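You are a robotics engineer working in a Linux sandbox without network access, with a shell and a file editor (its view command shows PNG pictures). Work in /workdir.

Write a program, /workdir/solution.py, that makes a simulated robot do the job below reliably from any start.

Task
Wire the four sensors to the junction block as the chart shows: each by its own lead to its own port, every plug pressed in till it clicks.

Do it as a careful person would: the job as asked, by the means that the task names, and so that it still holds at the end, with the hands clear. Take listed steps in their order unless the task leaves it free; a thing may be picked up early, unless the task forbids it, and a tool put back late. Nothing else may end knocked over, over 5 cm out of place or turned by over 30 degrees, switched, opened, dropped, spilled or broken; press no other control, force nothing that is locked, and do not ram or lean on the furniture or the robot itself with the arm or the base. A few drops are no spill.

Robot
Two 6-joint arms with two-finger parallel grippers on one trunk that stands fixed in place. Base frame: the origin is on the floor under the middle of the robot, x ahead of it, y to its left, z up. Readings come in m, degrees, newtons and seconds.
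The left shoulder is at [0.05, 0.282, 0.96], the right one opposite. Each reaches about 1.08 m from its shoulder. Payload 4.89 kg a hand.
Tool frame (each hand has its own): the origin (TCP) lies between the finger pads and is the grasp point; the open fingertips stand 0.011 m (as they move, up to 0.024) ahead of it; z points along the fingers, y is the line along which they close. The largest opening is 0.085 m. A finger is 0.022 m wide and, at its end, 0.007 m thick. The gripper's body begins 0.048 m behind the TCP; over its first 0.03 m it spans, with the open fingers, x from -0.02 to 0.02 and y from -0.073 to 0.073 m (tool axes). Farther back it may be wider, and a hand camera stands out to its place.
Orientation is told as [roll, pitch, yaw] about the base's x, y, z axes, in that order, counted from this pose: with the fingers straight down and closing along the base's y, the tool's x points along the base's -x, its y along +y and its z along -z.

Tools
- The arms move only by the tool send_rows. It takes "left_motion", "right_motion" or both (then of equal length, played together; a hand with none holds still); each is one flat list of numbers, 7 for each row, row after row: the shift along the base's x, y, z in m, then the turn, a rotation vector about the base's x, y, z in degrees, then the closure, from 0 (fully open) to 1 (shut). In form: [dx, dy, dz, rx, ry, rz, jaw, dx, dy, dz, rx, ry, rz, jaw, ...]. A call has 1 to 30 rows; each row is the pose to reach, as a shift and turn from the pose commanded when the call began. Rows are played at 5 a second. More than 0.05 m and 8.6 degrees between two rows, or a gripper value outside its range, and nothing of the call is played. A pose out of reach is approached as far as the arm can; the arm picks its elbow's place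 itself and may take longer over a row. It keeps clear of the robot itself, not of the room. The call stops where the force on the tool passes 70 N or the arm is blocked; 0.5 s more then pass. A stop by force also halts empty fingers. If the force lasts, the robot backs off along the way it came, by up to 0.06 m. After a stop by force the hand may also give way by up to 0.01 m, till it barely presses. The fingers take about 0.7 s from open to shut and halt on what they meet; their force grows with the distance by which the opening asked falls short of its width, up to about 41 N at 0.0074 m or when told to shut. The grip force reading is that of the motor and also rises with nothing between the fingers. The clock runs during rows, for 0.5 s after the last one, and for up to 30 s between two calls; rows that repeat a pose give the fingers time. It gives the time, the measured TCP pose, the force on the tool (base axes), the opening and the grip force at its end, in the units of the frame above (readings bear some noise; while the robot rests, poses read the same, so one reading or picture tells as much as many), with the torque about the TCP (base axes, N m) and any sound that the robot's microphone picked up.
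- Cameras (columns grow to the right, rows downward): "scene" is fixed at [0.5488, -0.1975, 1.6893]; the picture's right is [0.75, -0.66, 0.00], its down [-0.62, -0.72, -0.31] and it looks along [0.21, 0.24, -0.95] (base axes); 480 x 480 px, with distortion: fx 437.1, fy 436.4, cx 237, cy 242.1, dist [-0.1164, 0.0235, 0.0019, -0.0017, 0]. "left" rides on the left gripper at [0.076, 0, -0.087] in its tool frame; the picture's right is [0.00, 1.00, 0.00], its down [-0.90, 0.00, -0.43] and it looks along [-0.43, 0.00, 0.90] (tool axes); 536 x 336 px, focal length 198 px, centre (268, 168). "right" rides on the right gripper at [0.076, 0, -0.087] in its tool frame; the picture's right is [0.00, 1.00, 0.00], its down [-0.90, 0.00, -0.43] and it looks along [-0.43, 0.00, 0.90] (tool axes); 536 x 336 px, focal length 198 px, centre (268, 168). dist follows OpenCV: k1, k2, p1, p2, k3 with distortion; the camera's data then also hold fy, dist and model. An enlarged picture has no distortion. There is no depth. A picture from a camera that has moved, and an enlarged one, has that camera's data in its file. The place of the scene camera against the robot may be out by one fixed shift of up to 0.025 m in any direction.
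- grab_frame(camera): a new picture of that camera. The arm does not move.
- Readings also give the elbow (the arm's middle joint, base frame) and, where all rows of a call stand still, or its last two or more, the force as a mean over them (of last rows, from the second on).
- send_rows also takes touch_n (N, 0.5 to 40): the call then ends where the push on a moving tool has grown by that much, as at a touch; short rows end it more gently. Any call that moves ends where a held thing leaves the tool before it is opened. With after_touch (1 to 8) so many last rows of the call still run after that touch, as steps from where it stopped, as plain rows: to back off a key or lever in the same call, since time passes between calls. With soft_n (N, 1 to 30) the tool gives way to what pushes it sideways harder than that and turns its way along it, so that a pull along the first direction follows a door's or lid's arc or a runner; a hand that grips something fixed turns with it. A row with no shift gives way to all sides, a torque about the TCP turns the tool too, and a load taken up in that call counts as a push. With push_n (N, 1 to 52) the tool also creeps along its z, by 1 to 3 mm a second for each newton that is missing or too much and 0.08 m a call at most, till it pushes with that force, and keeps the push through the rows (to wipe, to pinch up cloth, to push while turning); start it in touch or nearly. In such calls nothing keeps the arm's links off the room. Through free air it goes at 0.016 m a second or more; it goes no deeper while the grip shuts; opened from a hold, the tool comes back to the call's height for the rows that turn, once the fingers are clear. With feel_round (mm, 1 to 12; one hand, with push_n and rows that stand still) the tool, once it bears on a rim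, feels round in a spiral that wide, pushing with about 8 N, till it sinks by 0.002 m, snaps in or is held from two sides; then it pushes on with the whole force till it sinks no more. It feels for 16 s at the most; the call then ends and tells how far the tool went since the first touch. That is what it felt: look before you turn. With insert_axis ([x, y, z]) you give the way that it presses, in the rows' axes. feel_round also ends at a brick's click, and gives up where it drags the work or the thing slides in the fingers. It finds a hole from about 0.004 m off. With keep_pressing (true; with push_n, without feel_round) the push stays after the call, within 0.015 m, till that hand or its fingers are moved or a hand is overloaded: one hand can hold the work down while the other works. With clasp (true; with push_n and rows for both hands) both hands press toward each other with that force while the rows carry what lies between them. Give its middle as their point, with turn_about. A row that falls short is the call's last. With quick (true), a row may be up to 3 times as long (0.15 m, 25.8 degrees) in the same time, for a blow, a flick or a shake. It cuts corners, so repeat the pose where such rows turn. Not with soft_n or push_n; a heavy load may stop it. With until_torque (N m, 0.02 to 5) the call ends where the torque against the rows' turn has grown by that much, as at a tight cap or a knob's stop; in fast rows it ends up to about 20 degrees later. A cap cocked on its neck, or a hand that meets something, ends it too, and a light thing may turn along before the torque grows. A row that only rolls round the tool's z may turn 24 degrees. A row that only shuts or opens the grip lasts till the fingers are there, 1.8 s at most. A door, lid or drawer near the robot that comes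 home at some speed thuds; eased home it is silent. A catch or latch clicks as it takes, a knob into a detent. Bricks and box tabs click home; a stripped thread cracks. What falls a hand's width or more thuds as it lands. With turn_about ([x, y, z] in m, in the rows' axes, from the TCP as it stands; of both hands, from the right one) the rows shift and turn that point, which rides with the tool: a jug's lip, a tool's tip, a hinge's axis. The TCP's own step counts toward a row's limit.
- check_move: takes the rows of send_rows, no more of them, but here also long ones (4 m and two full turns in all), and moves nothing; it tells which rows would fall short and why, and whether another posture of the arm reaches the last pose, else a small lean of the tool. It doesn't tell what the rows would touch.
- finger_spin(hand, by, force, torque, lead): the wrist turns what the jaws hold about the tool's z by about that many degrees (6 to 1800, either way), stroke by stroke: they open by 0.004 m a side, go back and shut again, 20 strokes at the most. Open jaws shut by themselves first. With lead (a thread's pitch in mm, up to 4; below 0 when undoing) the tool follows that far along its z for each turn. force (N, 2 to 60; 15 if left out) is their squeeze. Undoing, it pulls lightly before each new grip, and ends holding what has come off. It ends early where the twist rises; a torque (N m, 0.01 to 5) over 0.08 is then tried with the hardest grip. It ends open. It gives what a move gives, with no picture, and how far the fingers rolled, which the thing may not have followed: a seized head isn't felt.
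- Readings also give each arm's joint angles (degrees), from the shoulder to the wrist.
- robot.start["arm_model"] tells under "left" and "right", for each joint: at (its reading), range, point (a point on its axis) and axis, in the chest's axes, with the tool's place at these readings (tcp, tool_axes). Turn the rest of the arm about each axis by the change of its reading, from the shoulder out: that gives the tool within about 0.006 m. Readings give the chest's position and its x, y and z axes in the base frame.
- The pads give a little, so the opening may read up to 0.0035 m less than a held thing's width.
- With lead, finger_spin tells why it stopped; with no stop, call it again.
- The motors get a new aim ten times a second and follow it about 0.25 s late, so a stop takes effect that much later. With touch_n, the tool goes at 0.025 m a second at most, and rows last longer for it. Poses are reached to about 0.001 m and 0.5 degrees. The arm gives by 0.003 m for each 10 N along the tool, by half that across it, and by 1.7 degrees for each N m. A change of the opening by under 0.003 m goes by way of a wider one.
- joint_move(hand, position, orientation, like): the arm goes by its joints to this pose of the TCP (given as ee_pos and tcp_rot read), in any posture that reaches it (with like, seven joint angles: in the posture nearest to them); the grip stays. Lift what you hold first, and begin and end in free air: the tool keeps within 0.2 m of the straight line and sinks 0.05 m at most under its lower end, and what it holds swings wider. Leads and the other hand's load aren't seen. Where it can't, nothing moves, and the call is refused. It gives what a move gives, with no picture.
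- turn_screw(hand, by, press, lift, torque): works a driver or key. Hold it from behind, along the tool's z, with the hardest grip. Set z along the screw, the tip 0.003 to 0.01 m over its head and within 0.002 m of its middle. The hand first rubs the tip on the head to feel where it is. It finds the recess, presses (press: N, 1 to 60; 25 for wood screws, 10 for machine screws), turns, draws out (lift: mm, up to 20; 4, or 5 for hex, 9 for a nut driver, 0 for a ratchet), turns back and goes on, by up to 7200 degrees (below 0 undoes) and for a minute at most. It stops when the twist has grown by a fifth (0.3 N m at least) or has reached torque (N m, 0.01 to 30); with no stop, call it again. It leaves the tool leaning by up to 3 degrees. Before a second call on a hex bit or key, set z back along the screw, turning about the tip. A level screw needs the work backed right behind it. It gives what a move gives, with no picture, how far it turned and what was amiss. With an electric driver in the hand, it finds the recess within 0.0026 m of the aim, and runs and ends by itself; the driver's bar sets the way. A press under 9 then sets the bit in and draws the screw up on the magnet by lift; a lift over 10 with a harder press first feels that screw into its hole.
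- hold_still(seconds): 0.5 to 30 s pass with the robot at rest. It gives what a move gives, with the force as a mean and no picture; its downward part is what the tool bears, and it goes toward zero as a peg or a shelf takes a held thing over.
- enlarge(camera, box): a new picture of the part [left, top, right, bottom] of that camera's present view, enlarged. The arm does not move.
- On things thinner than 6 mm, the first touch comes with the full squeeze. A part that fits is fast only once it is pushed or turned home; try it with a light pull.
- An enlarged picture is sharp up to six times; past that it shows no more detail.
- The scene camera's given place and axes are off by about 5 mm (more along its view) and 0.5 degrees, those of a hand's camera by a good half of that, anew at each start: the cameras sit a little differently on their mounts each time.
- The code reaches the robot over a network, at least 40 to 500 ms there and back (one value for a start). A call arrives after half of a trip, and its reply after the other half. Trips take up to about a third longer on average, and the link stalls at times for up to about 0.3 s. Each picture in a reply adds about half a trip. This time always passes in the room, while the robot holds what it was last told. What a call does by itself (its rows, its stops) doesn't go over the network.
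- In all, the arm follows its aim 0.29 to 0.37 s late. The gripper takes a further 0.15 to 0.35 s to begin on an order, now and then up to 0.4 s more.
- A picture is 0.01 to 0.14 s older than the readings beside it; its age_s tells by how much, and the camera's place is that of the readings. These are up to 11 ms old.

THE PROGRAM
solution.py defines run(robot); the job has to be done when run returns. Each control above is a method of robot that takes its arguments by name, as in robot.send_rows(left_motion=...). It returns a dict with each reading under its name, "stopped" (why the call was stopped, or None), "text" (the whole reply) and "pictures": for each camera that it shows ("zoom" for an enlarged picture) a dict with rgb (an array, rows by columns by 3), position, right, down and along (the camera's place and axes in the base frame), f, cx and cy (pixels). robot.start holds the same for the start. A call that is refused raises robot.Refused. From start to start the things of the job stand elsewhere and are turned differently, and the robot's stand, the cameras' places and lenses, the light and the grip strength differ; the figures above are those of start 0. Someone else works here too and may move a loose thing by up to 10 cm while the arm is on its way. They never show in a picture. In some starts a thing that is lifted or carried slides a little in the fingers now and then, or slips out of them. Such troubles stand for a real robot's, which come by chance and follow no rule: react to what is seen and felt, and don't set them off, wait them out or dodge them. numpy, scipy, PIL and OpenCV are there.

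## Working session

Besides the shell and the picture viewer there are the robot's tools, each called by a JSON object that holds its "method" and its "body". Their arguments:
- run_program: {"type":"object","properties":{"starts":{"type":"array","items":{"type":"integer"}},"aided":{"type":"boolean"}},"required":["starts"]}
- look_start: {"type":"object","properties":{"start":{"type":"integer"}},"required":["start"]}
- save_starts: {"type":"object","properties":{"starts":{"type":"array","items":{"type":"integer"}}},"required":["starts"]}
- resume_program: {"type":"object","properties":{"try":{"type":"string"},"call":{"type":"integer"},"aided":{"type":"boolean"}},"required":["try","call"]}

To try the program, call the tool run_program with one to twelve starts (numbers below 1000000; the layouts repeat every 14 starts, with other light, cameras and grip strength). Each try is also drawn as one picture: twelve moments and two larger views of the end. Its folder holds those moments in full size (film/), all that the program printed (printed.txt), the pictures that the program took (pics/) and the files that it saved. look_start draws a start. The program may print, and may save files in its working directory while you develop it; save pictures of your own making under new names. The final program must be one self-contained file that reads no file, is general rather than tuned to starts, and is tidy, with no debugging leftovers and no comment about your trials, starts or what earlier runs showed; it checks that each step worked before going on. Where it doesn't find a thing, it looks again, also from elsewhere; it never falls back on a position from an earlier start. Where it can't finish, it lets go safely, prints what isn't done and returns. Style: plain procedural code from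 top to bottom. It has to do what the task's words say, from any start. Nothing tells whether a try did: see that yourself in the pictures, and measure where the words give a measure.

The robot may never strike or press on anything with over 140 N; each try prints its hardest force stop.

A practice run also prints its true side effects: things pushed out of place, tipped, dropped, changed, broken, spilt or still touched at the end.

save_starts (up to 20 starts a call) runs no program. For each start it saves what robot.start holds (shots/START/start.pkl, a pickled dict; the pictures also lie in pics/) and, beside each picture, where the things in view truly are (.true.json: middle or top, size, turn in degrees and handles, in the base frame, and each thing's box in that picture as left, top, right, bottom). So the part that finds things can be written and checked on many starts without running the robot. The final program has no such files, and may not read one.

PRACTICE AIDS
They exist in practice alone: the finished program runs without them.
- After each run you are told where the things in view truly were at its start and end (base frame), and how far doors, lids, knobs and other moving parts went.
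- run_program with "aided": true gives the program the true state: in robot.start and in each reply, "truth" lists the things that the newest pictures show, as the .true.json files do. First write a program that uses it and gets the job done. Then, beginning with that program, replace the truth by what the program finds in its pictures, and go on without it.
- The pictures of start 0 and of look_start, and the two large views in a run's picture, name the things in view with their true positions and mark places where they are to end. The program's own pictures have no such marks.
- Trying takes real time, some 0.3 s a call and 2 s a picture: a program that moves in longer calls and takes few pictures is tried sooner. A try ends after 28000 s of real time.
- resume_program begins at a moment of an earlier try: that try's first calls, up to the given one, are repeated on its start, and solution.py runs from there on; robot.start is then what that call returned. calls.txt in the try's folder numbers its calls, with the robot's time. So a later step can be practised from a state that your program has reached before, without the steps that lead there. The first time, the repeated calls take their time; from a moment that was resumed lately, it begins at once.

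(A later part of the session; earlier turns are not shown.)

```bash
cd /workdir && cp final_v1.py.txt solution.py && cmp solution.py runs/037_start78172/solution.py && echo same && wc -l solution.py && ls runs | tail -20 && grep -n "truth\|open(\|pickle\|imwrite\|savez\|debug\|DEBUG" solution.py | head
```

```text
same
1209 solution.py
037_start128029
037_start228037
037_start28012
037_start328042
037_start428062
037_start528079
037_start58149
037_start628087
037_start728106
037_start78172
037_start828118
037_start928127
038_start14
038_start16
038_start24
038_start27
038_start35
038_start52
038_start58
038_start59
```

```bash
cd /workdir && sed -n 1,420p final_v1.py.txt
```

```text
import itertools

import cv2
import numpy as np
from scipy import ndimage
from scipy.optimize import least_squares, linear_sum_assignment
from scipy.spatial import cKDTree
from scipy.spatial.transform import Rotation as Rot

HANDS = ("left", "right")
OTHER = {"left": "right", "right": "left"}
SIDE = {"left": 1, "right": -1}
FIXTURE = {"left": "sensors", "right": "block"}
UP = np.array([0.0, 0.0, 1.0])
TIME_LIMIT = 2400
# Hue, its tolerance and saturation of each lead's colour.
HUES = {"yellow": (50, 14, 0.78), "orange": (19, 15, 0.75), "green": (138, 40, 0.56), "blue": (222, 30, 0.68)}

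# The parts, in metres.
PITCH = 0.052
LABEL_OFFSET = 0.024
SOCKET_RISE = 0.048
RADIUS, BODY, NOSE, COLLAR = 0.0075, 0.0226, 0.021, 0.009
# Boxes about a fixture's middle: from and to along its back, half width, height over the bench.
SHAPES = {"sensors": [(-0.043, 0.12, 0.118, 0.007), (-0.018, 0.04, 0.096, 0.048), (0.036, 0.12, 0.118, 0.07)],
          "block": [(-0.037, 0.019, 0.104, 0.048), (-0.02, 0.005, 0.121, 0.01), (0.019, 0.06, 0.095, 0.03)]}
# The label on the front under each socket: how far ahead and down, half width and half height.
LABELS = {"sensors": (0.018, 0.016, 0.0145, 0.0075), "block": (0.037, 0.018, 0.008, 0.0085)}
# Middle and half width of the chart's names and numbers, in lengths of its coloured lines.
CHART_COLUMNS = {"left": (-0.225, 0.205), "right": (1.13, 0.058)}
SOCKET_HEIGHTS = np.arange(0.74, 0.84, 0.012)
WORK_LOW, WORK_HIGH = np.array([0.5, -0.75]), np.array([1.1, 0.75])

# The hands, in their tool frames.
DOWN_AXES = np.diag([-1.0, 1.0, -1.0])
FINGER_HEEL, FINGER_TOE = np.array([-0.011, 0.0, 0.0235]), np.array([0.011, 0.0, 0.0235])
CAMERA_PLACE = np.array([0.076, 0.0, -0.087])
VIEW_RAY = np.array([-0.206, 0.0, 0.979])
VIEW_BOX = (134, 36, 402, 204)
WIDE_BOX = (108, 0, 428, 200)
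HOVER_BOX = (179, 118, 357, 230)
HOLD_BOX = (210, 172, 326, 244)
YAW_RANGE = {"left": (-175, 135), "right": (-135, 175)}
ROW_BOX = (168, 58, 368, 183)
# Spots for the far plug of a lead that is laid out: ahead of the fixtures and beyond the robot's middle.
SPOTS = ((0.135, 0.08), (0.1, 0.0), (0.15, 0.03))
# Way of the held plug meanwhile: nearer, outward and up from that spot, bearing, dip.
LAYING = ((0.03, 0.3, 0.4, 110, 35), (0.04, 0.07, 0.495, 125, 45), (0.04, 0.07, 0.4, 125, 45),
          (0.02, 0.25, 0.3, 105, 30), (0.0, 0.44, 0.13, 90, 10), (0.0, 0.52, 0.03, 90, 0))
NEAT_HOLD = {"neck": np.array([0.0068, 0.0, 0.0247]), "axis": np.array([0.866, 0.0, 0.5])}


# ---------------------------------------------------------------- pictures

def unit(v):
    v = np.asarray(v, float)
    return v / np.linalg.norm(v)


def heading(degrees):
    return np.array([np.cos(np.radians(degrees)), np.sin(np.radians(degrees)), 0.0])


def camera_pose(pic, mount):
    """Place and axes (right, down, along as columns) of a camera, given its mount's error."""
    axes = np.array([pic["right"], pic["down"], pic["along"]], float).T
    return pic["position"] + axes @ mount[:3], axes @ Rot.from_rotvec(mount[3:]).as_matrix()


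def project(pic, points):
    """Pixels (column, row) of points in the base frame."""
    q = (np.asarray(points, float) - pic["eye"]) @ pic["axes"]
    xy = q[..., :2] / np.maximum(q[..., 2:], 1e-3)
    return pic["f"] * xy + [pic["cx"] - 0.5, pic["cy"] - 0.5]


def sample(image, pixels, outside=0.0):
    pixels = np.asarray(pixels, np.float32)
    return cv2.remap(image, pixels[..., 0], pixels[..., 1], cv2.INTER_LINEAR,
                     borderMode=cv2.BORDER_CONSTANT, borderValue=(outside,) * 4)


def grid(corner, u, v, shape):
    """Points corner + i * u + j * v."""
    i, j = np.mgrid[:shape[0], :shape[1]]
    return np.asarray(corner, float) + i[..., None] * np.asarray(u) + j[..., None] * np.asarray(v)


def level_grid(low, high, z, step):
    shape = np.ceil((np.asarray(high[:2]) - low[:2]) / step).astype(int)
    return grid([low[0], low[1], z], [step, 0, 0], [0, step, 0], shape)


def tint(rgb, colour):
    """How clearly each pixel has the colour of that lead, from 0 to 1, whatever the light."""
    hsv = cv2.cvtColor(rgb, cv2.COLOR_RGB2HSV)
    hue, width, saturation = HUES[colour]
    off = np.abs((hsv[..., 0] - hue + 180) % 360 - 180)
    return (np.clip((width - off) / 4 + 0.5, 0, 1) * np.clip(hsv[..., 1] / saturation / 0.4 - 1, 0, 1)
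            * np.clip((hsv[..., 2] - 0.02) / 0.03, 0, 1))


def peak(score):
    """Highest value of a 2-D array and its place, to a fraction of a cell."""
    i, j = np.unravel_index(np.argmax(score), score.shape)
    place = np.array([i, j], float)
    for k, line in enumerate((score[:, j], score[i])):
        n = int(place[k])
        if 0 < n < len(line) - 1:
            a, b, c = line[n - 1:n + 2]
            place[k] += 0.5 * (a - c) / min(a - 2 * b + c, -1e-9)
    return float(score[i, j]), place


def contrast(*parts):
    """Filter that adds up the weighted means over some regions."""
    return sum(weight * region / region.sum() for weight, region in parts).astype(np.float32)


def correlate(image, kernel):
    return cv2.filter2D(image, -1, kernel, borderType=cv2.BORDER_CONSTANT)


# ---------------------------------------------------------------- sensors and junction block
# A fixture is {"middle", "yaw"}: the middle of its four sockets and the direction of its back.

def sockets(fixture):
    """The four sockets of a fixture, from left to right."""
    return fixture["middle"] + np.outer([1.5, 0.5, -0.5, -1.5], PITCH * heading(fixture["yaw"] + 90))


def spot_fixture(kind, pic, heights):
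    """Rough place of a fixture in one picture, with the score of the match.

    The sensors show as a row of four yellow squares, the block as four white labels on black.
    """
    step, best = 0.002, (0.0, None)
    back, across = np.mgrid[-16:17, -16:17] * step
    r = np.hypot(back, across)
    if kind == "sensors":
        feature, offset = tint(pic["rgb"], "yellow"), 0.0
        gaps = (np.abs(across) > 0.021) & (back > 0.005) & (back < 0.016)
        behind = (np.abs(across) < 0.014) & (back > 0.019) & (back < 0.027)
        kernel = contrast((1.1, (r > 0.006) & (r < 0.016)), (-0.5, gaps), (-0.8, behind))
    else:
        feature, offset = np.clip((pic["rgb"].min(-1) - 0.2) / 0.25, 0, 1), LABEL_OFFSET
        kernel = contrast((1.2, r < 0.009), (-2.5, (r > 0.014) & (r < 0.03) & (back > 0.004)))
    for z in heights:
        points = level_grid(WORK_LOW, WORK_HIGH, z, step)
        one = np.maximum(correlate(sample(feature, project(pic, points), outside=0.5), kernel), 0)
        for yaw in range(-30, 31, 2):
            marks = sockets({"middle": -offset * heading(yaw), "yaw": yaw})
            shifts = np.round(marks[:, :2] / step).astype(int)
            score, place = peak(sum(np.roll(one, -shift, (0, 1)) for shift in shifts) / 4)
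            if score > best[0]:
                best = score, {"middle": points[0, 0] + [*(place * step), 0], "yaw": float(yaw)}
    return best


def see_sockets(kind, fixture, pic, reach):
    """Pixels of the rims of a fixture's sockets in a near picture, as {socket: pixel}."""
    step, n = 0.00025, int((reach + 0.009) / 0.00025)
    r = np.hypot(*np.mgrid[-32:33, -32:33]) * step
    if kind == "sensors":
        feature = tint(pic["rgb"], "yellow")
        kernel = contrast((1, (r > 0.0055) & (r < 0.0068)), (-1, (r > 0.0035) & (r < 0.0052)))
    else:
        feature = np.log(pic["rgb"].mean(-1) + 0.05)
        rim = np.abs(r - 0.0051)
        kernel = contrast((2, rim < 0.0004), (-2, (rim > 0.0008) & (rim < 0.0016)))
    found = {}
    for k, socket in enumerate(sockets(fixture)):
        corner = socket - [n * step, n * step, 0]
        pixels = project(pic, grid(corner, [step, 0, 0], [0, step, 0], (2 * n + 1, 2 * n + 1)))
        if pixels.min() < 0 or np.any(pixels.max((0, 1)) > np.array(feature.shape[::-1]) - 1):
            continue
        score, place = peak(correlate(sample(feature, pixels), kernel)[32:-32, 32:-32])
        if score > (0.5 if kind == "sensors" else 0.15):
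            found[k] = project(pic, corner + [*((place + 32) * step), 0])
    return found


def adjust(fixture, views, mount):
    """Fit a fixture's place and the error of the camera's mount to the rims seen in several views."""
    def misses(x):
        points = sockets({"middle": x[:3], "yaw": x[3]})
        rows = []
        for pic, found in views:
            eye, axes = camera_pose(pic, x[4:])
            pixels = project(dict(pic, eye=eye, axes=axes), points)
            rows += [(pixels[k] - pixel) / 0.4 for k, pixel in found.items()]
        return np.concatenate(rows + [x[4:7] / 0.004, x[7:] / 0.008])

    fit = least_squares(misses, [*fixture["middle"], fixture["yaw"], *mount], loss="soft_l1",
                        x_scale=[0.001] * 3 + [0.3] + [0.001] * 3 + [0.003] * 3)
    pixel_error = 0.4 * np.median(np.abs(fit.fun[:-6]))
    return {"middle": fit.x[:3], "yaw": fit.x[3]}, fit.x[4:], pixel_error


# ---------------------------------------------------------------- plugs
# A plug is {"neck", "axis"}: where its coloured body meets the metal collar, and the way its tip points.

def plug_kernel(direction):
    """Filter for a top view in cells of 2 mm that answers to a plug pointing that way."""
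    cells = np.stack(np.mgrid[-30:32, -30:32], -1) - 0.5
    s, t = cells @ heading(direction)[:2], np.abs(cells @ heading(direction + 90)[:2])
    beside = (np.abs(s) < 12) & (t > 10) & (t < 14) | (s < -15) & (s > -24) & (t > 6) & (t < 10)
    kernel = contrast((0.75, (np.abs(s) < 10.5) & (t < 6.5)), (0.25, (s < -12) & (s > -26) & (t < 2)),
                      (-0.6, (s > 14) & (s < 28) & (t < 5)), (-0.7, beside))
    return kernel.reshape(31, 2, 31, 2).sum((1, 3))


def spot_plugs(top, points):
    """Plugs in a top view of one colour, a cell to the millimetre, best match first."""
    top, points = cv2.blur(top, (3, 3))[::2, ::2], points[::2, ::2]
    r = 2 * np.hypot(*np.mgrid[-10:11, -10:11])
    blobs = correlate(top, contrast((1, r < 6.5), (-1, (r > 15) & (r < 20))))
    padded, directions, plugs = np.pad(top, 21), range(0, 360, 6), []
    kernels = np.array([plug_kernel(direction) for direction in directions])
    while blobs.max() > 0.45 and len(plugs) < 12:
        i, j = np.unravel_index(np.argmax(blobs), blobs.shape)
        blobs[max(i - 9, 0):i + 10, max(j - 9, 0):j + 10] = 0
        windows = np.lib.stride_tricks.sliding_window_view(padded[i:i + 43, j:j + 43], (31, 31))
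        scores = np.tensordot(kernels, windows, ((1, 2), (2, 3)))
        k = int(np.argmax(scores.max((1, 2))))
        score, place = peak(scores[k])
        axis = heading(directions[k])
        plugs.append({"neck": points[i, j] + [*(place - 6) * 0.002, 0] + axis * BODY / 2, "axis": axis, "score": score})
    plugs = sorted((plug for plug in plugs if plug["score"] > 0.55), key=lambda plug: -plug["score"])
    return [plug for k, plug in enumerate(plugs)
            if all(np.linalg.norm(plug["neck"] - better["neck"]) > 0.045 for better in plugs[:k])]


def outline(neck, axis, eye, sides):
    """Points on the outline of a plug's coloured body as seen from the eye, and outward directions there."""
    toward = eye - neck - axis * ((eye - neck) @ axis)
    u = unit(toward)
    w = np.cross(axis, u)
    grazing = np.degrees(np.arccos(min(RADIUS / np.linalg.norm(toward), 1)))
    rear = neck - BODY * axis
    near_rim = (eye - rear) @ axis > 0
    marks = [(0, turn, 1) for turn in np.linspace(-66, 66, 12)]
    marks += [(-BODY, side * (turn if near_rim else 180 - turn), -1) for side in (-1, 1) for turn in (44, 48, 52, 56)]
    if sides:
        marks += [(-s, side * grazing, 0) for side in (-1, 1) for s in np.linspace(0.003, BODY - 0.003, 6)]
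    s, turn, way = np.array(marks).T
    radial = np.outer(np.cos(np.radians(turn)), u) + np.outer(np.sin(np.radians(turn)), w)
    points = neck + np.outer(s, axis) + RADIUS * radial
    return points, np.where(way[:, None] == 0, radial, np.outer(way, axis))


def find_edges(pic, layers, points, outward, reach):
    """Where the coloured body ends near these points: pixels, unit directions of search and strengths."""
    pixels = project(pic, points)
    metre = pic["f"] / np.linalg.norm(points.mean(0) - pic["eye"])
    normals = project(pic, points + 0.001 * outward) - pixels
    normals /= np.linalg.norm(normals, axis=1, keepdims=True)
    tangents = normals[:, ::-1] * [1, -1]
    steps = np.arange(-int(2 * reach * metre) - 12, int(2 * reach * metre) + 13) / 2
    lines = pixels[:, None] + steps[:, None] * normals[:, None]
    profile = np.mean([sample(layers, lines + k * 0.0003 * metre * tangents[:, None], outside=np.nan)
                       for k in (-1, 0, 1)], 0)
    slope = np.linalg.norm(ndimage.gaussian_filter1d(profile[..., :3], 2.5, axis=1, order=1), axis=-1)
    shade = ndimage.uniform_filter1d(np.nan_to_num(profile[..., 3]), 5, axis=1)
    gate = np.clip(np.roll(shade, 7, 1) - 0.8 * np.roll(shade, -7, 1), 0, 1)
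    worth = np.nan_to_num(slope * gate * (1 - 0.4 * (steps / steps[-1]) ** 2))
    rows = np.arange(len(points))
    best = np.argmax(worth[:, 7:-7], 1) + 7
    best += np.argmax([np.nan_to_num(slope[rows, best + k]) for k in range(-2, 3)], 0) - 2
    a, b, c = (np.nan_to_num(slope[rows, best + k]) for k in (-1, 0, 1))
    offsets = steps[best] + np.clip(0.25 * (a - c) / np.minimum(a - 2 * b + c, -1e-6), -0.25, 0.25)
    return pixels + offsets[:, None] * normals, normals, np.clip(worth[rows, best] / 0.01 - 0.2, 0, 1)


def fit_plug(pics, colour, plug, beliefs, reaches, sides=True):
    """Fit a plug to its outline in some pictures. "fit" is the share of the outline that matches.

    beliefs(neck, axis) gives further misses, in standard deviations, from what else is known.
    """
    layers = [np.dstack([pic["rgb"], tint(pic["rgb"], colour)]) for pic in pics]

    def misses(x, edges):
        rows = []
        for pic, (pixels, normals, strengths) in zip(pics, edges):
            points, _ = outline(x[:3], unit(x[3:]), pic["eye"], sides)
            rows.append(strengths * np.sum((project(pic, points) - pixels) * normals, 1) / 0.5)
        return np.concatenate(rows + [[(np.linalg.norm(x[3:]) - 1) / 0.01], beliefs(x[:3], unit(x[3:]))])

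    x = np.array([*plug["neck"], *plug["axis"]])
    for reach in reaches:
        edges = [find_edges(pic, layer, *outline(x[:3], unit(x[3:]), pic["eye"], sides), reach)
                 for pic, layer in zip(pics, layers)]
        fit = least_squares(misses, x, args=(edges,), loss="soft_l1", max_nfev=20, x_scale=[0.001] * 3 + [0.05] * 3)
        x = fit.x
    strengths = np.concatenate([edge[2] for edge in edges])
    matching = (strengths > 0.3) & (np.abs(fit.fun[:len(strengths)]) < 4 * strengths)
    return {"neck": x[:3], "axis": unit(x[3:]), "fit": float(matching.mean())}


# ---------------------------------------------------------------- moving and looking

def attitude(yaw, pitch, roll=0.0):
    """Tool axes (as columns) for angles as the robot reads them."""
    return Rot.from_euler("xyz", [roll, pitch, yaw], degrees=True).as_matrix() @ DOWN_AXES


def angles(axes):
    return Rot.from_matrix(axes @ DOWN_AXES).as_euler("xyz", degrees=True)[::-1]


def tool_pose(job, hand):
    reading = job["reading"]
    return np.array(reading[hand + "_ee_pos"]), attitude(*reading[hand + "_tcp_rot"][::-1])


def raised(pose, height):
    return pose[0] + height * UP, pose[1]


def row_count(start, goal):
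    change = angles(goal[1]) - angles(start[1])
    return max(np.linalg.norm(goal[0] - start[0]) / 0.04, (np.linalg.norm(change) + 0.5 * abs(change[2])) / 7.5)


def line(start, goal, rows):
    """Poses from one to another; yaw and pitch change evenly."""
    a, b = angles(start[1]), angles(goal[1])
    return [(start[0] + (goal[0] - start[0]) * k / rows, attitude(*(a + (b - a) * k / rows)))
            for k in range(1, rows + 1)]


def as_rows(start, poses, opening):
    jaw = float(np.clip(1 - opening / 0.085, 0, 1))
    return [float(x) for p, axes in poses for x in
            [*(p - start[0]), *Rot.from_matrix(axes @ start[1].T).as_rotvec(degrees=True), jaw]]


def send(job, rows, **options):
    reply = job["robot"].send_rows(**{hand + "_motion": rows[hand] for hand in rows}, **options)
    job["reading"] = reply
    return reply


def travel(job, *stages, pace=1.0, **options):
    """Take one hand or both through stages, each {hand: pose}. Tells whether nothing stopped them."""
    starts = {hand: tool_pose(job, hand) for stage in stages for hand in stage}
    paths = {hand: [start] for hand, start in starts.items()}
    for stage in stages + ({},):
        rows = int(max([row_count(paths[hand][-1], goal) for hand, goal in stage.items()], default=0) / pace) + 1
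        for hand, path in paths.items():
            path += line(path[-1], stage.get(hand, path[-1]), rows)
    for first in range(1, max(map(len, paths.values())), 24):
        reply = send(job, {hand: as_rows(path[first - 1], path[first:first + 24], job["opening"][hand])
                           for hand, path in paths.items()}, **options)
        if reply["stopped"] or "out of reach" in reply["text"]:
            return False
    return True


def shift(job, hand, by, rows=1, rest=0, **options):
    """Shift a hand from where it was last told to be."""
    poses = [(np.asarray(by, float) * min(k, rows) / rows, DOWN_AXES) for k in range(1, rows + rest + 1)]
    return send(job, {hand: as_rows((np.zeros(3), DOWN_AXES), poses, job["opening"][hand])}, **options)


def set_jaws(job, hand, opening):
    job["opening"][hand] = opening
    return shift(job, hand, [0, 0, 0], rest=1)


def jaws_work(job, hand):
    """Whether empty fingers stand as they were told, if need be after opening and shutting them all the way."""
    def astray():
        return abs(job["reading"][hand + "_finger_gap"] - job["opening"][hand]) > 0.005

    if astray():
        for opening in (0.085, 0.0, job["opening"][hand]):
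            set_jaws(job, hand, opening)
        if astray():
            print(f"The {hand} fingers do not open.")
            job["jammed"] = True
    return not job["jammed"]


def photo(job, hand, box=None):
    """A hand camera's picture or an enlarged part of it, with grey made neutral and its true pose."""
    reply = job["robot"].enlarge(camera=hand, box=list(box)) if box else job["robot"].grab_frame(camera=hand)
    pic = reply["pictures"]["zoom" if box else hand]
    eye, axes = camera_pose(pic, job["mount"][hand])
    rgb = pic["rgb"].astype(np.float32) / 255 * job["gain"][hand]
    return dict(pic, rgb=rgb, eye=eye, axes=axes)


def viewpoint(target, yaw, pitch, distance):
    """Tool pose that shows a point in the middle of VIEW_BOX from this distance."""
    axes = attitude(yaw, pitch)
    return target - axes @ (CAMERA_PLACE + distance * VIEW_RAY), axes


# ---------------------------------------------------------------- first look at the bench

def home(job, hand, out=0.22):
    return np.array([0.66, job["centre"] + SIDE[hand] * out, 1.12]), attitude(0, -15)


def balance(job, hand):
    """Set a camera's colour gains so that the bench top is a neutral grey."""
    job["gain"][hand] = np.ones(3, np.float32)
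    pic = photo(job, hand, WIDE_BOX)
    pixels = pic["rgb"][130:250].reshape(-1, 3)
    bright = pixels[pixels.min(1) > np.percentile(pixels.min(1), 50)]
    job["gain"][hand] = (0.52 / np.median(bright, 0)).astype(np.float32)
    return dict(pic, rgb=pic["rgb"] * job["gain"][hand])


def measure_fixture(job, hand, fixture):
    """Look at a fixture from several sides: gives its exact place, reads its labels and calibrates the camera."""
    pics = []
    for yaw, pitch, distance in ((0, -20, 0.2), (40, -22, 0.22), (0, -45, 0.2), (-40, -22, 0.22)):
        travel(job, {hand: viewpoint(fixture["middle"], yaw, pitch, distance)})
```

```bash
cd /workdir && sed -n 420,820p solution.py
```

```text
        travel(job, {hand: viewpoint(fixture["middle"], yaw, pitch, distance)})
        pics.append(photo(job, hand, VIEW_BOX))
    mount = np.zeros(6)
    for reach in (0.016, 0.004, 0.002):
        views = []
        for pic in pics:
            eye, axes = camera_pose(pic, mount)
            views.append((pic, see_sockets(FIXTURE[hand], fixture, dict(pic, eye=eye, axes=axes), reach)))
        if sum(len(found) for _, found in views) < 10:
            return None
        fixture, mount, pixel_error = adjust(fixture, views, mount)
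    if pixel_error > 0.45 or np.linalg.norm(mount[:3]) > 0.016:
        return None
    job["mount"][hand] = mount
    eye, axes = camera_pose(pics[2], mount)
    job["labels"][hand] = read_labels(FIXTURE[hand], fixture, dict(pics[2], eye=eye, axes=axes))
    return fixture


def survey(job):
    """Find the sensors with the left camera and the block with the right one."""
    heights = SOCKET_HEIGHTS
    for hand in HANDS:
        for out in (0.22, 0.06, 0.38, -0.08):
            travel(job, {hand: home(job, hand, out), OTHER[hand]: home(job, OTHER[hand], 0.46)})
            score, fixture = spot_fixture(FIXTURE[hand], balance(job, hand), heights)
            job["fixture"][hand] = measure_fixture(job, hand, fixture) if score > 0.6 else None
            if job["fixture"][hand]:
                break
        else:
            return False
        heights = job["fixture"][hand]["middle"][2:]
        travel(job, {hand: home(job, hand, 0.46)})
    middle = np.mean([fixture["middle"] for fixture in job["fixture"].values()], 0)
    job["centre"], job["back"], job["bench"] = middle[1], middle[0], middle[2] - SOCKET_RISE
    return True


def new_job(robot):
    return {"robot": robot, "reading": robot.start, "opening": dict.fromkeys(HANDS, 0.085), "centre": 0.0,
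            "mount": {hand: np.zeros(6) for hand in HANDS}, "gain": {}, "fixture": {}, "labels": {}, "hold": {},
            "seated": set(), "jammed": False}


# ---------------------------------------------------------------- the wiring chart

def straight_strokes(rgb, colour):
    """Ends of the long, straight, roughly level strokes of one colour in a picture, the longest first."""
    labels = ndimage.label(tint(rgb, colour) > 0.3, np.ones((3, 3)))[0]
    strokes = []
    for k, box in enumerate(ndimage.find_objects(labels), 1):
        pixels = (np.argwhere(labels[box] == k) + [box[0].start, box[1].start])[:, ::-1]
        if np.ptp(pixels[:, 0]) > max(40, 1.5 * np.ptp(pixels[:, 1])):
            slope, level = np.polyfit(*pixels.T, 1)
            if np.std(pixels[:, 1] - slope * pixels[:, 0]) < 0.04 * np.ptp(pixels[:, 0]):
                strokes.append([(x, slope * x + level) for x in (pixels[:, 0].max() + 0.5, pixels[:, 0].min() - 0.5)])
    return sorted(strokes, key=lambda ends: ends[1][0] - ends[0][0])[:5]


def find_chart(rgb):
    """The colours of the chart's lines from top to bottom, and the mapping from the chart to the picture.

    On the chart, line k runs from (0, k) to (1, k). A hand's camera shows it upside down.
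    """
    ideal = np.array([(x, k) for k in range(4) for x in (0, 1)], float)
    best = 0.03, None
    for strokes in itertools.product(*(straight_strokes(rgb, colour) for colour in HUES)):
        order = np.argsort([-ends[0][1] - ends[1][1] for ends in strokes])
        ends = np.concatenate([strokes[k] for k in order])
        mapping = cv2.findHomography(ideal, ends)[0]
        lengths = np.linalg.norm(ends[::2] - ends[1::2], axis=1)
        if mapping is not None and lengths.min() > 0.6 * lengths.max():
            miss = np.abs(cv2.perspectiveTransform(ideal[None], mapping)[0] - ends).max() / lengths.mean()
            if miss < best[0]:
                best = miss, ([list(HUES)[k] for k in order], mapping)
    return best[1]


def lettering(rgb, pixels):
    """The dark letters at these pixels, brought to one size so that the product of two tells how alike they are."""
    grey = sample(rgb[..., :2].mean(-1), pixels, outside=0.001)
    ink = np.clip(0.8 - grey / max(np.percentile(grey, 75), 0.001), 1e-6, 0.4)
    cells = np.moveaxis(np.indices(ink.shape)[::-1], 0, -1)
    middle = np.average(cells, (0, 1), ink)
    spread = np.sqrt(np.average((cells - middle) ** 2, (0, 1), ink))
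    shape = sample(ink, middle + spread * grid([-2.4, -2.4], [0, 0.1], [0.1, 0], (49, 49)))
    shape = cv2.GaussianBlur(shape, (0, 0), 1.0)
    return (shape - shape.mean()).ravel() / (49 * shape.std() + 1e-9)


def read_labels(kind, fixture, pic):
    """The lettering on the front of each sensor or under each port, from left to right."""
    ahead, down, half_width, half_height = LABELS[kind]
    back, left, _ = fixture_frame(fixture)
    patch = grid(half_width * left + half_height * UP, -half_height / 30 * UP, -half_width / 50 * left, (61, 101))
    middles = sockets(fixture) - ahead * back - down * UP
    return [lettering(pic["rgb"], project(pic, middle + patch)) for middle in middles]


def match_chart(job, rgb):
    """For each colour on the chart, the socket of each hand's fixture that is named at that end of its line."""
    found = find_chart(rgb)
    if found is None:
        return None
    colours, mapping = found
    chart = {colour: {} for colour in colours}
    for hand, (middle, half_width) in CHART_COLUMNS.items():
        patch = grid([middle - half_width, -0.24], [0, 0.008], [half_width / 50, 0], (61, 101))
        names = [lettering(rgb, cv2.perspectiveTransform(patch + [0, k], mapping)) for k in range(4)]
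        alike = np.array(names) @ np.array(job["labels"][hand]).T
        order = linear_sum_assignment(alike, maximize=True)[1]
        if np.any(order != alike.argmax(1)) or alike.max(1).min() < 0.75:
            return None
        for colour, k in zip(colours, order):
            chart[colour][hand] = int(k)
    return chart


def read_chart(job):
    """Look at the chart behind the fixtures, from several places if need be."""
    views = (("left", 0, -10, -38), ("right", 0, 10, -38), ("left", 0.15, 0, -32), ("right", -0.15, 0, -32))
    for hand, aside, yaw, pitch in views:
        target = np.array([job["back"] + 0.27, job["centre"] + aside, job["bench"] + 0.11])
        travel(job, {OTHER[hand]: home(job, OTHER[hand], 0.46)}, {hand: viewpoint(target, yaw, pitch, 0.55)})
        job["chart"] = match_chart(job, photo(job, hand, WIDE_BOX)["rgb"])
        if job["chart"]:
            return True
    return False


# ---------------------------------------------------------------- leads on the bench

def socket_of(job, colour, hand):
    return sockets(job["fixture"][hand])[job["chart"][colour][hand]]


def fixture_frame(fixture):
    return np.array([heading(fixture["yaw"]), heading(fixture["yaw"] + 90), UP])


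def fixture_distance(job, points):
    """Distance of points from the fixtures and the plugs in them; below zero inside."""
    distances = []
    for hand, fixture in job["fixture"].items():
        local = (points - [*fixture["middle"][:2], job["bench"]]) @ fixture_frame(fixture).T
        boxes = [([near, -half, -1], [far, half, top]) for near, far, half, top in SHAPES[FIXTURE[hand]]]
        for colour in job["chart"]:
            if (colour, hand) in job["seated"]:
                y = (1.5 - job["chart"][colour][hand]) * PITCH
                boxes.append(([-RADIUS, y - RADIUS, -1], [RADIUS, y + RADIUS, SOCKET_RISE + 0.045]))
        for low, high in boxes:
            beyond = np.maximum(low - local, local - high)
            distances.append(np.linalg.norm(np.maximum(beyond, 0), axis=-1) + np.minimum(beyond.max(-1), 0))
    return np.min(distances, 0)


def top_view(job, pic, colour, points):
    """How much each of these points looks like that lead. The yellow sensors are left out."""
    shade = tint(pic["rgb"], colour)
    if colour == "yellow":
        fixture = job["fixture"]["left"]
        box = np.array([[x, y, z] for x in (-0.02, 0.02) for y in (-0.098, 0.098) for z in (-0.04, 0.002)])
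        corners = project(pic, fixture["middle"] + box @ fixture_frame(fixture))
        cv2.fillConvexPoly(shade, cv2.convexHull(np.clip(corners, -9999, 9999).astype(np.int32)), 0)
    return sample(shade, project(pic, points))


def make_view(job, points, tops):
    """Top views by colour, with the plugs in them that are neither in a hand nor in a socket."""
    plugs = {}
    for colour, top in tops.items():
        taken = [socket_of(job, colour, hand) for hand in HANDS if (colour, hand) in job["seated"]]
        taken += [tool_pose(job, hand)[0] for hand, hold in job["hold"].items() if hold["colour"] == colour]
        plugs[colour] = [plug for plug in (spot_plugs(top, points) if len(taken) < 2 else [])
                         if all(np.linalg.norm((plug["neck"] - place)[:2]) > 0.06 for place in taken)][:2 - len(taken)]
    return {"points": points, "tops": tops, "plugs": plugs}


def look_over(job, out=0.22):
    """Look over the bench with the cameras of the free hands."""
    hands = [hand for hand in HANDS if hand not in job["hold"]]
    job["opening"].update(dict.fromkeys(hands, 0.06))
    travel(job, {hand: home(job, hand, out) for hand in hands})
    points = level_grid([job["back"] - 0.38, job["centre"] - 0.66], [job["back"] + 0.1, job["centre"] + 0.66],
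                        job["bench"] + 0.005, 0.001)
    tops = {colour: np.zeros(points.shape[:2], np.float32) for colour in HUES}
    bare = np.zeros(points.shape[:2], bool)
    for hand in hands:
        pic = photo(job, hand, WIDE_BOX)
        share = (SIDE[hand] * (points[..., 1] - job["centre"]) > -0.004) | (len(hands) == 1)
        for colour in HUES:
            tops[colour] = np.maximum(tops[colour], top_view(job, pic, colour, points) * share)
        hsv = cv2.cvtColor(cv2.blur(sample(pic["rgb"], project(pic, points)), (5, 5)), cv2.COLOR_RGB2HSV)
        bare |= share & (hsv[..., 1] < 0.15) & (hsv[..., 2] > 0.2)
    bare = cv2.morphologyEx(bare.astype(np.uint8), cv2.MORPH_CLOSE, np.ones((35, 35), np.uint8)) > 0
    edge = points[int(np.median(np.argmax(bare[:, 460:860], 0))), 0, 0]
    job["view"] = dict(make_view(job, points, tops), bare=bare, edge=edge)
    return job["view"]


def breaks(view, colour):
    """Places where a lead is hidden on its way from one plug to the other."""
    labels = ndimage.label(view["tops"][colour] > 0.25, np.ones((3, 3)))[0]
    shown = (labels > 0) & (np.bincount(labels.ravel())[labels] > 30)
    points, pieces = view["points"][shown], labels[shown]
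    if len(view["plugs"][colour]) < 2 or not len(points):
        return []
    first, last = (pieces[cKDTree(points).query(plug["neck"] - plug["axis"] * BODY / 2)[1]]
                   for plug in view["plugs"][colour])
    joined, places = pieces == first, []
    while not joined[pieces == last].any():
        distances, nearest = cKDTree(points[joined]).query(points[~joined])
        k = np.argmin(distances)
        places.append((points[~joined][k] + points[joined][nearest[k]]) / 2)
        joined |= pieces == pieces[~joined][k]
    return places


def burdens(view, colour):
    """Where other leads lie across this one, each with the length that has to slide off when it is lifted."""
    found = []
    for place in breaks(view, colour):
        about = np.linalg.norm(view["points"] - place, axis=-1) < 0.004
        shades = {other: view["tops"][other][about].mean() for other in HUES if other != colour}
        other = max(shades, key=shades.get)
        if shades[other] > 0.15:
            lengths = [np.linalg.norm(plug["neck"] - place) for plug in view["plugs"][other]]
            found.append((place, min(lengths, default=0)))
    return found


def strays(job, colour):
    """Whether a lead lies over the fixtures, where any lead that is plugged in would trap it."""
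    points = job["view"]["points"][job["view"]["tops"][colour] > 0.5]
    return np.sum((points[:, 0] > job["back"]) & (np.abs(points[:, 1] - job["centre"]) < 0.22)) > 1000


def clutter(job, view, colour):
    """Points of the other leads' cables, and of their plugs, that lie on the bench."""
    others = [other for other in HUES if other != colour and (other, "right") not in job["seated"]]
    cables = np.any([view["tops"][other] > 0.5 for other in others] + [view["tops"][colour] > 1], 0)
    plugs = [np.zeros((0, 3))]
    for plug in (plug for other in others for plug in view["plugs"][other]):
        for s in np.arange(-BODY, NOSE, 0.002):
            across = np.cross(UP, plug["axis"]) * (RADIUS if s < COLLAR else RADIUS / 2)
            plugs.append(plug["neck"] + s * plug["axis"] + np.outer([-1, 0, 1], across))
    return view["points"][cables], np.concatenate(plugs)


# ---------------------------------------------------------------- taking a plug
# A hold is a plug in the tool's frame, with its "colour" and whether it is "firm" enough to plug in.

def gripper_points(opening):
    """Points on the outside of a gripper, in its tool frame."""
    half = opening / 2
    profile = [(0.011, half + 0.0075, 0.0235), (0.011, half + 0.0135, 0.018), (0.011, half + 0.0135, 0.002),
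               (0.011, half + 0.0135, -0.014), (0.018, half + 0.031, -0.022), (0.018, 0.06, -0.05),
               (0.018, 0.067, -0.075), (0.011, half, 0.0235)]
    points = [(i * x, j * y, z) for x, y, z in profile for i in (-1, 0, 1) for j in (-1, 1)]
    points += [(x, y, z) for x, z in ((0.081, -0.082), (0.098, -0.108), (-0.057, -0.08)) for y in (-0.025, 0, 0.025)]
    return np.array(points)


def grasp_pose(plug, tilt, depth):
    """Tool pose that leans over a plug's cable, with the fingers' heels this far under its axis."""
    axis = plug["axis"]
    up = unit(UP - axis * axis[2])
    sin, cos = np.sin(np.radians(tilt)), np.cos(np.radians(tilt))
    x, z = cos * axis + sin * up, sin * axis - cos * up
    axes = np.array([x, np.cross(z, x), z]).T
    return plug["neck"] - (0.016 if tilt else 0.021) * axis - depth * up - axes @ FINGER_HEEL, axes


def lane(plug, points, start, end):
    """How near to a plug's axis some points come alongside this stretch of it."""
    along = unit(plug["axis"] * [1, 1, 0])
    s, t = ((points - plug["neck"]) @ np.array([along, np.cross(UP, along)]).T).T
    return float(np.min(np.abs(t[(s > start) & (s < end)]), initial=0.05))


def plan_grasp(job, hand, plug, cables, plugs):
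    """The best way to take a plug: leaning and deep, or else upright and over the cables, only to move it."""
    upright = grasp_pose(plug, 0, 0.0024)
    ways = [(True, grasp_pose(plug, tilt, 0.007)) for tilt in (30, 42)]
    ways += [(False, upright), (False, (upright[0], upright[1] * [-1, -1, 1]))]
    options = []
    for rank, (firm, pose) in enumerate(ways):
        yaw, pitch, _ = angles(pose[1])
        room = lane(plug, plugs, -0.025, 0.003) - 0.003
        if firm:
            room = min(room, lane(plug, cables, -0.021, -0.007))
        if not YAW_RANGE[hand][0] < yaw < YAW_RANGE[hand][1] or abs(pitch) > 55:
            room = -1.0
        for opening in (0.03, 0.026, 0.023, 0.02):
            spare = min(room - opening / 2 - 0.0075,
                        fixture_distance(job, pose[0] + gripper_points(opening) @ pose[1].T).min() - 0.001)
            worth = min(spare, opening / 2 - RADIUS, 0.005) + 0.01 * (firm and spare > 0) - 0.0005 * rank
            options.append({"pose": pose, "opening": opening, "firm": firm, "spare": spare, "worth": worth})
    return max(options, key=lambda option: option["worth"])


def on_bench(job, firmness):
    def beliefs(neck, axis):
        return [firmness * (neck[2] - job["bench"] - RADIUS) / 0.003, firmness * axis[2] / 0.08]
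    return beliefs


def lies_flat(job, plug):
    return abs(plug["neck"][2] - job["bench"] - RADIUS) < 0.002 and abs(plug["axis"][2]) < 0.07


def look_down(job, hand, place):
    """A near picture of a place on the bench, and the top views made from it."""
    job["opening"][hand] = 0.06
    travel(job, {hand: viewpoint(place, 0, -16, 0.24)})
    pic = photo(job, hand, VIEW_BOX)
    points = level_grid(place - 0.16, place + 0.16, job["bench"] + 0.005, 0.001)
    return pic, make_view(job, points, {colour: top_view(job, pic, colour, points) for colour in HUES})


def look_closely(job, hand, colour, guess):
    """Look where a plug should lie. Gives the plug, the picture and what lies about."""
    pic, view = look_down(job, hand, guess["neck"])
    for plug in view["plugs"][colour]:
        plug = fit_plug([pic], colour, plug, on_bench(job, 1), (0.005, 0.002, 0.0015))
        if plug["fit"] > 0.6 and abs(plug["neck"][2] - job["bench"]) < 0.09:
            return plug, pic, clutter(job, view, colour)
    return None


def holding(job, hand):
    """Whether the fingers stand as they do on one plug. If not, they let go of whatever they have caught."""
    gap = job["reading"][hand + "_finger_gap"]
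    if hand in job["hold"] and not 0.0125 < gap < 0.0165:
        del job["hold"][hand]
        set_jaws(job, hand, max(gap + 0.008, 0.02))
    return hand in job["hold"]


def grip(job, hand, colour, plug, firm):
    """Shut the fingers on a plug that lies between them, and note how it sits."""
    set_jaws(job, hand, 0.0)
    place, axes = tool_pose(job, hand)
    job["hold"][hand] = {"colour": colour, "firm": firm, "neck": (plug["neck"] - place) @ axes * [1, 0, 1],
                         "axis": unit(plug["axis"] @ axes * [1, 0, 1])}
    return holding(job, hand)


def rise(job, hand, opening=0.024):
    """Open the fingers a little and take them up and away."""
    set_jaws(job, hand, opening)
    job["hold"].pop(hand, None)
    shift(job, hand, 0.09 * UP, rows=5)


def grasp(job, hand, colour, guess):
    """Take the plug that lies about there. Tells "held", "cramped" or "missed"."""
    if guess["neck"][0] > job["back"] + 0.04:
        return "cramped"
    seen = look_closely(job, hand, colour, guess)
    if seen is None or not jaws_work(job, hand):
        return "missed"
    plug, first, about = seen
    plan = plan_grasp(job, hand, plug, *about)
    job["opening"][hand] = plan["opening"]
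    if plan["spare"] < -0.001 or not travel(job, {hand: raised(plan["pose"], 0.1)}, {hand: raised(plan["pose"], 0.04)}):
        return "cramped"
    second = photo(job, hand, HOVER_BOX)
    plug = fit_plug([first, second], colour, plug, on_bench(job, 0.3), (0.005, 0.002, 0.001))
    flat = lies_flat(job, plug)
    if flat:
        plug["axis"] = unit(plug["axis"] * [1, 1, 0])
    plan = plan_grasp(job, hand, plug, *about)
    if plug["fit"] < 0.7 or plan["spare"] < -0.003:
        rise(job, hand, job["opening"][hand])
        return "missed"
    job["opening"][hand] = plan["opening"]
    travel(job, {hand: raised(plan["pose"], 0.04)}, {hand: raised(plan["pose"], 0.022)})
    touched = not travel(job, {hand: raised(plan["pose"], -0.003 * (flat and plan["firm"]))}, pace=0.05, touch_n=3)
    place, axes = tool_pose(job, hand)
    short = place[2] - plan["pose"][0][2]
    if touched:
        if flat and plan["firm"] and short < 0.0015:
            plug["neck"][2] = (place + axes @ FINGER_HEEL)[2] + RADIUS
        shift(job, hand, 0.001 * UP)
    if short < (0.0055 if plan["firm"] else 0.002) and grip(job, hand, colour, plug, plan["firm"] and short < 0.003):
        return "held"
    rise(job, hand, plan["opening"])
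    return "missed"


# ---------------------------------------------------------------- moving a lead on the bench

def aim_pose(job, hand, neck, bearing, dip=0.0):
    """Tool pose that has the held plug's neck at this place and its tip to that bearing, so far below level."""
    hold = job["hold"][hand]
    x, _, z = hold["axis"]
    axes = attitude(bearing - 180 * np.sign(bearing) * (x > 0), np.degrees(np.arctan(z / x)) - dip * np.sign(x))
    return neck - axes @ hold["neck"], axes
```

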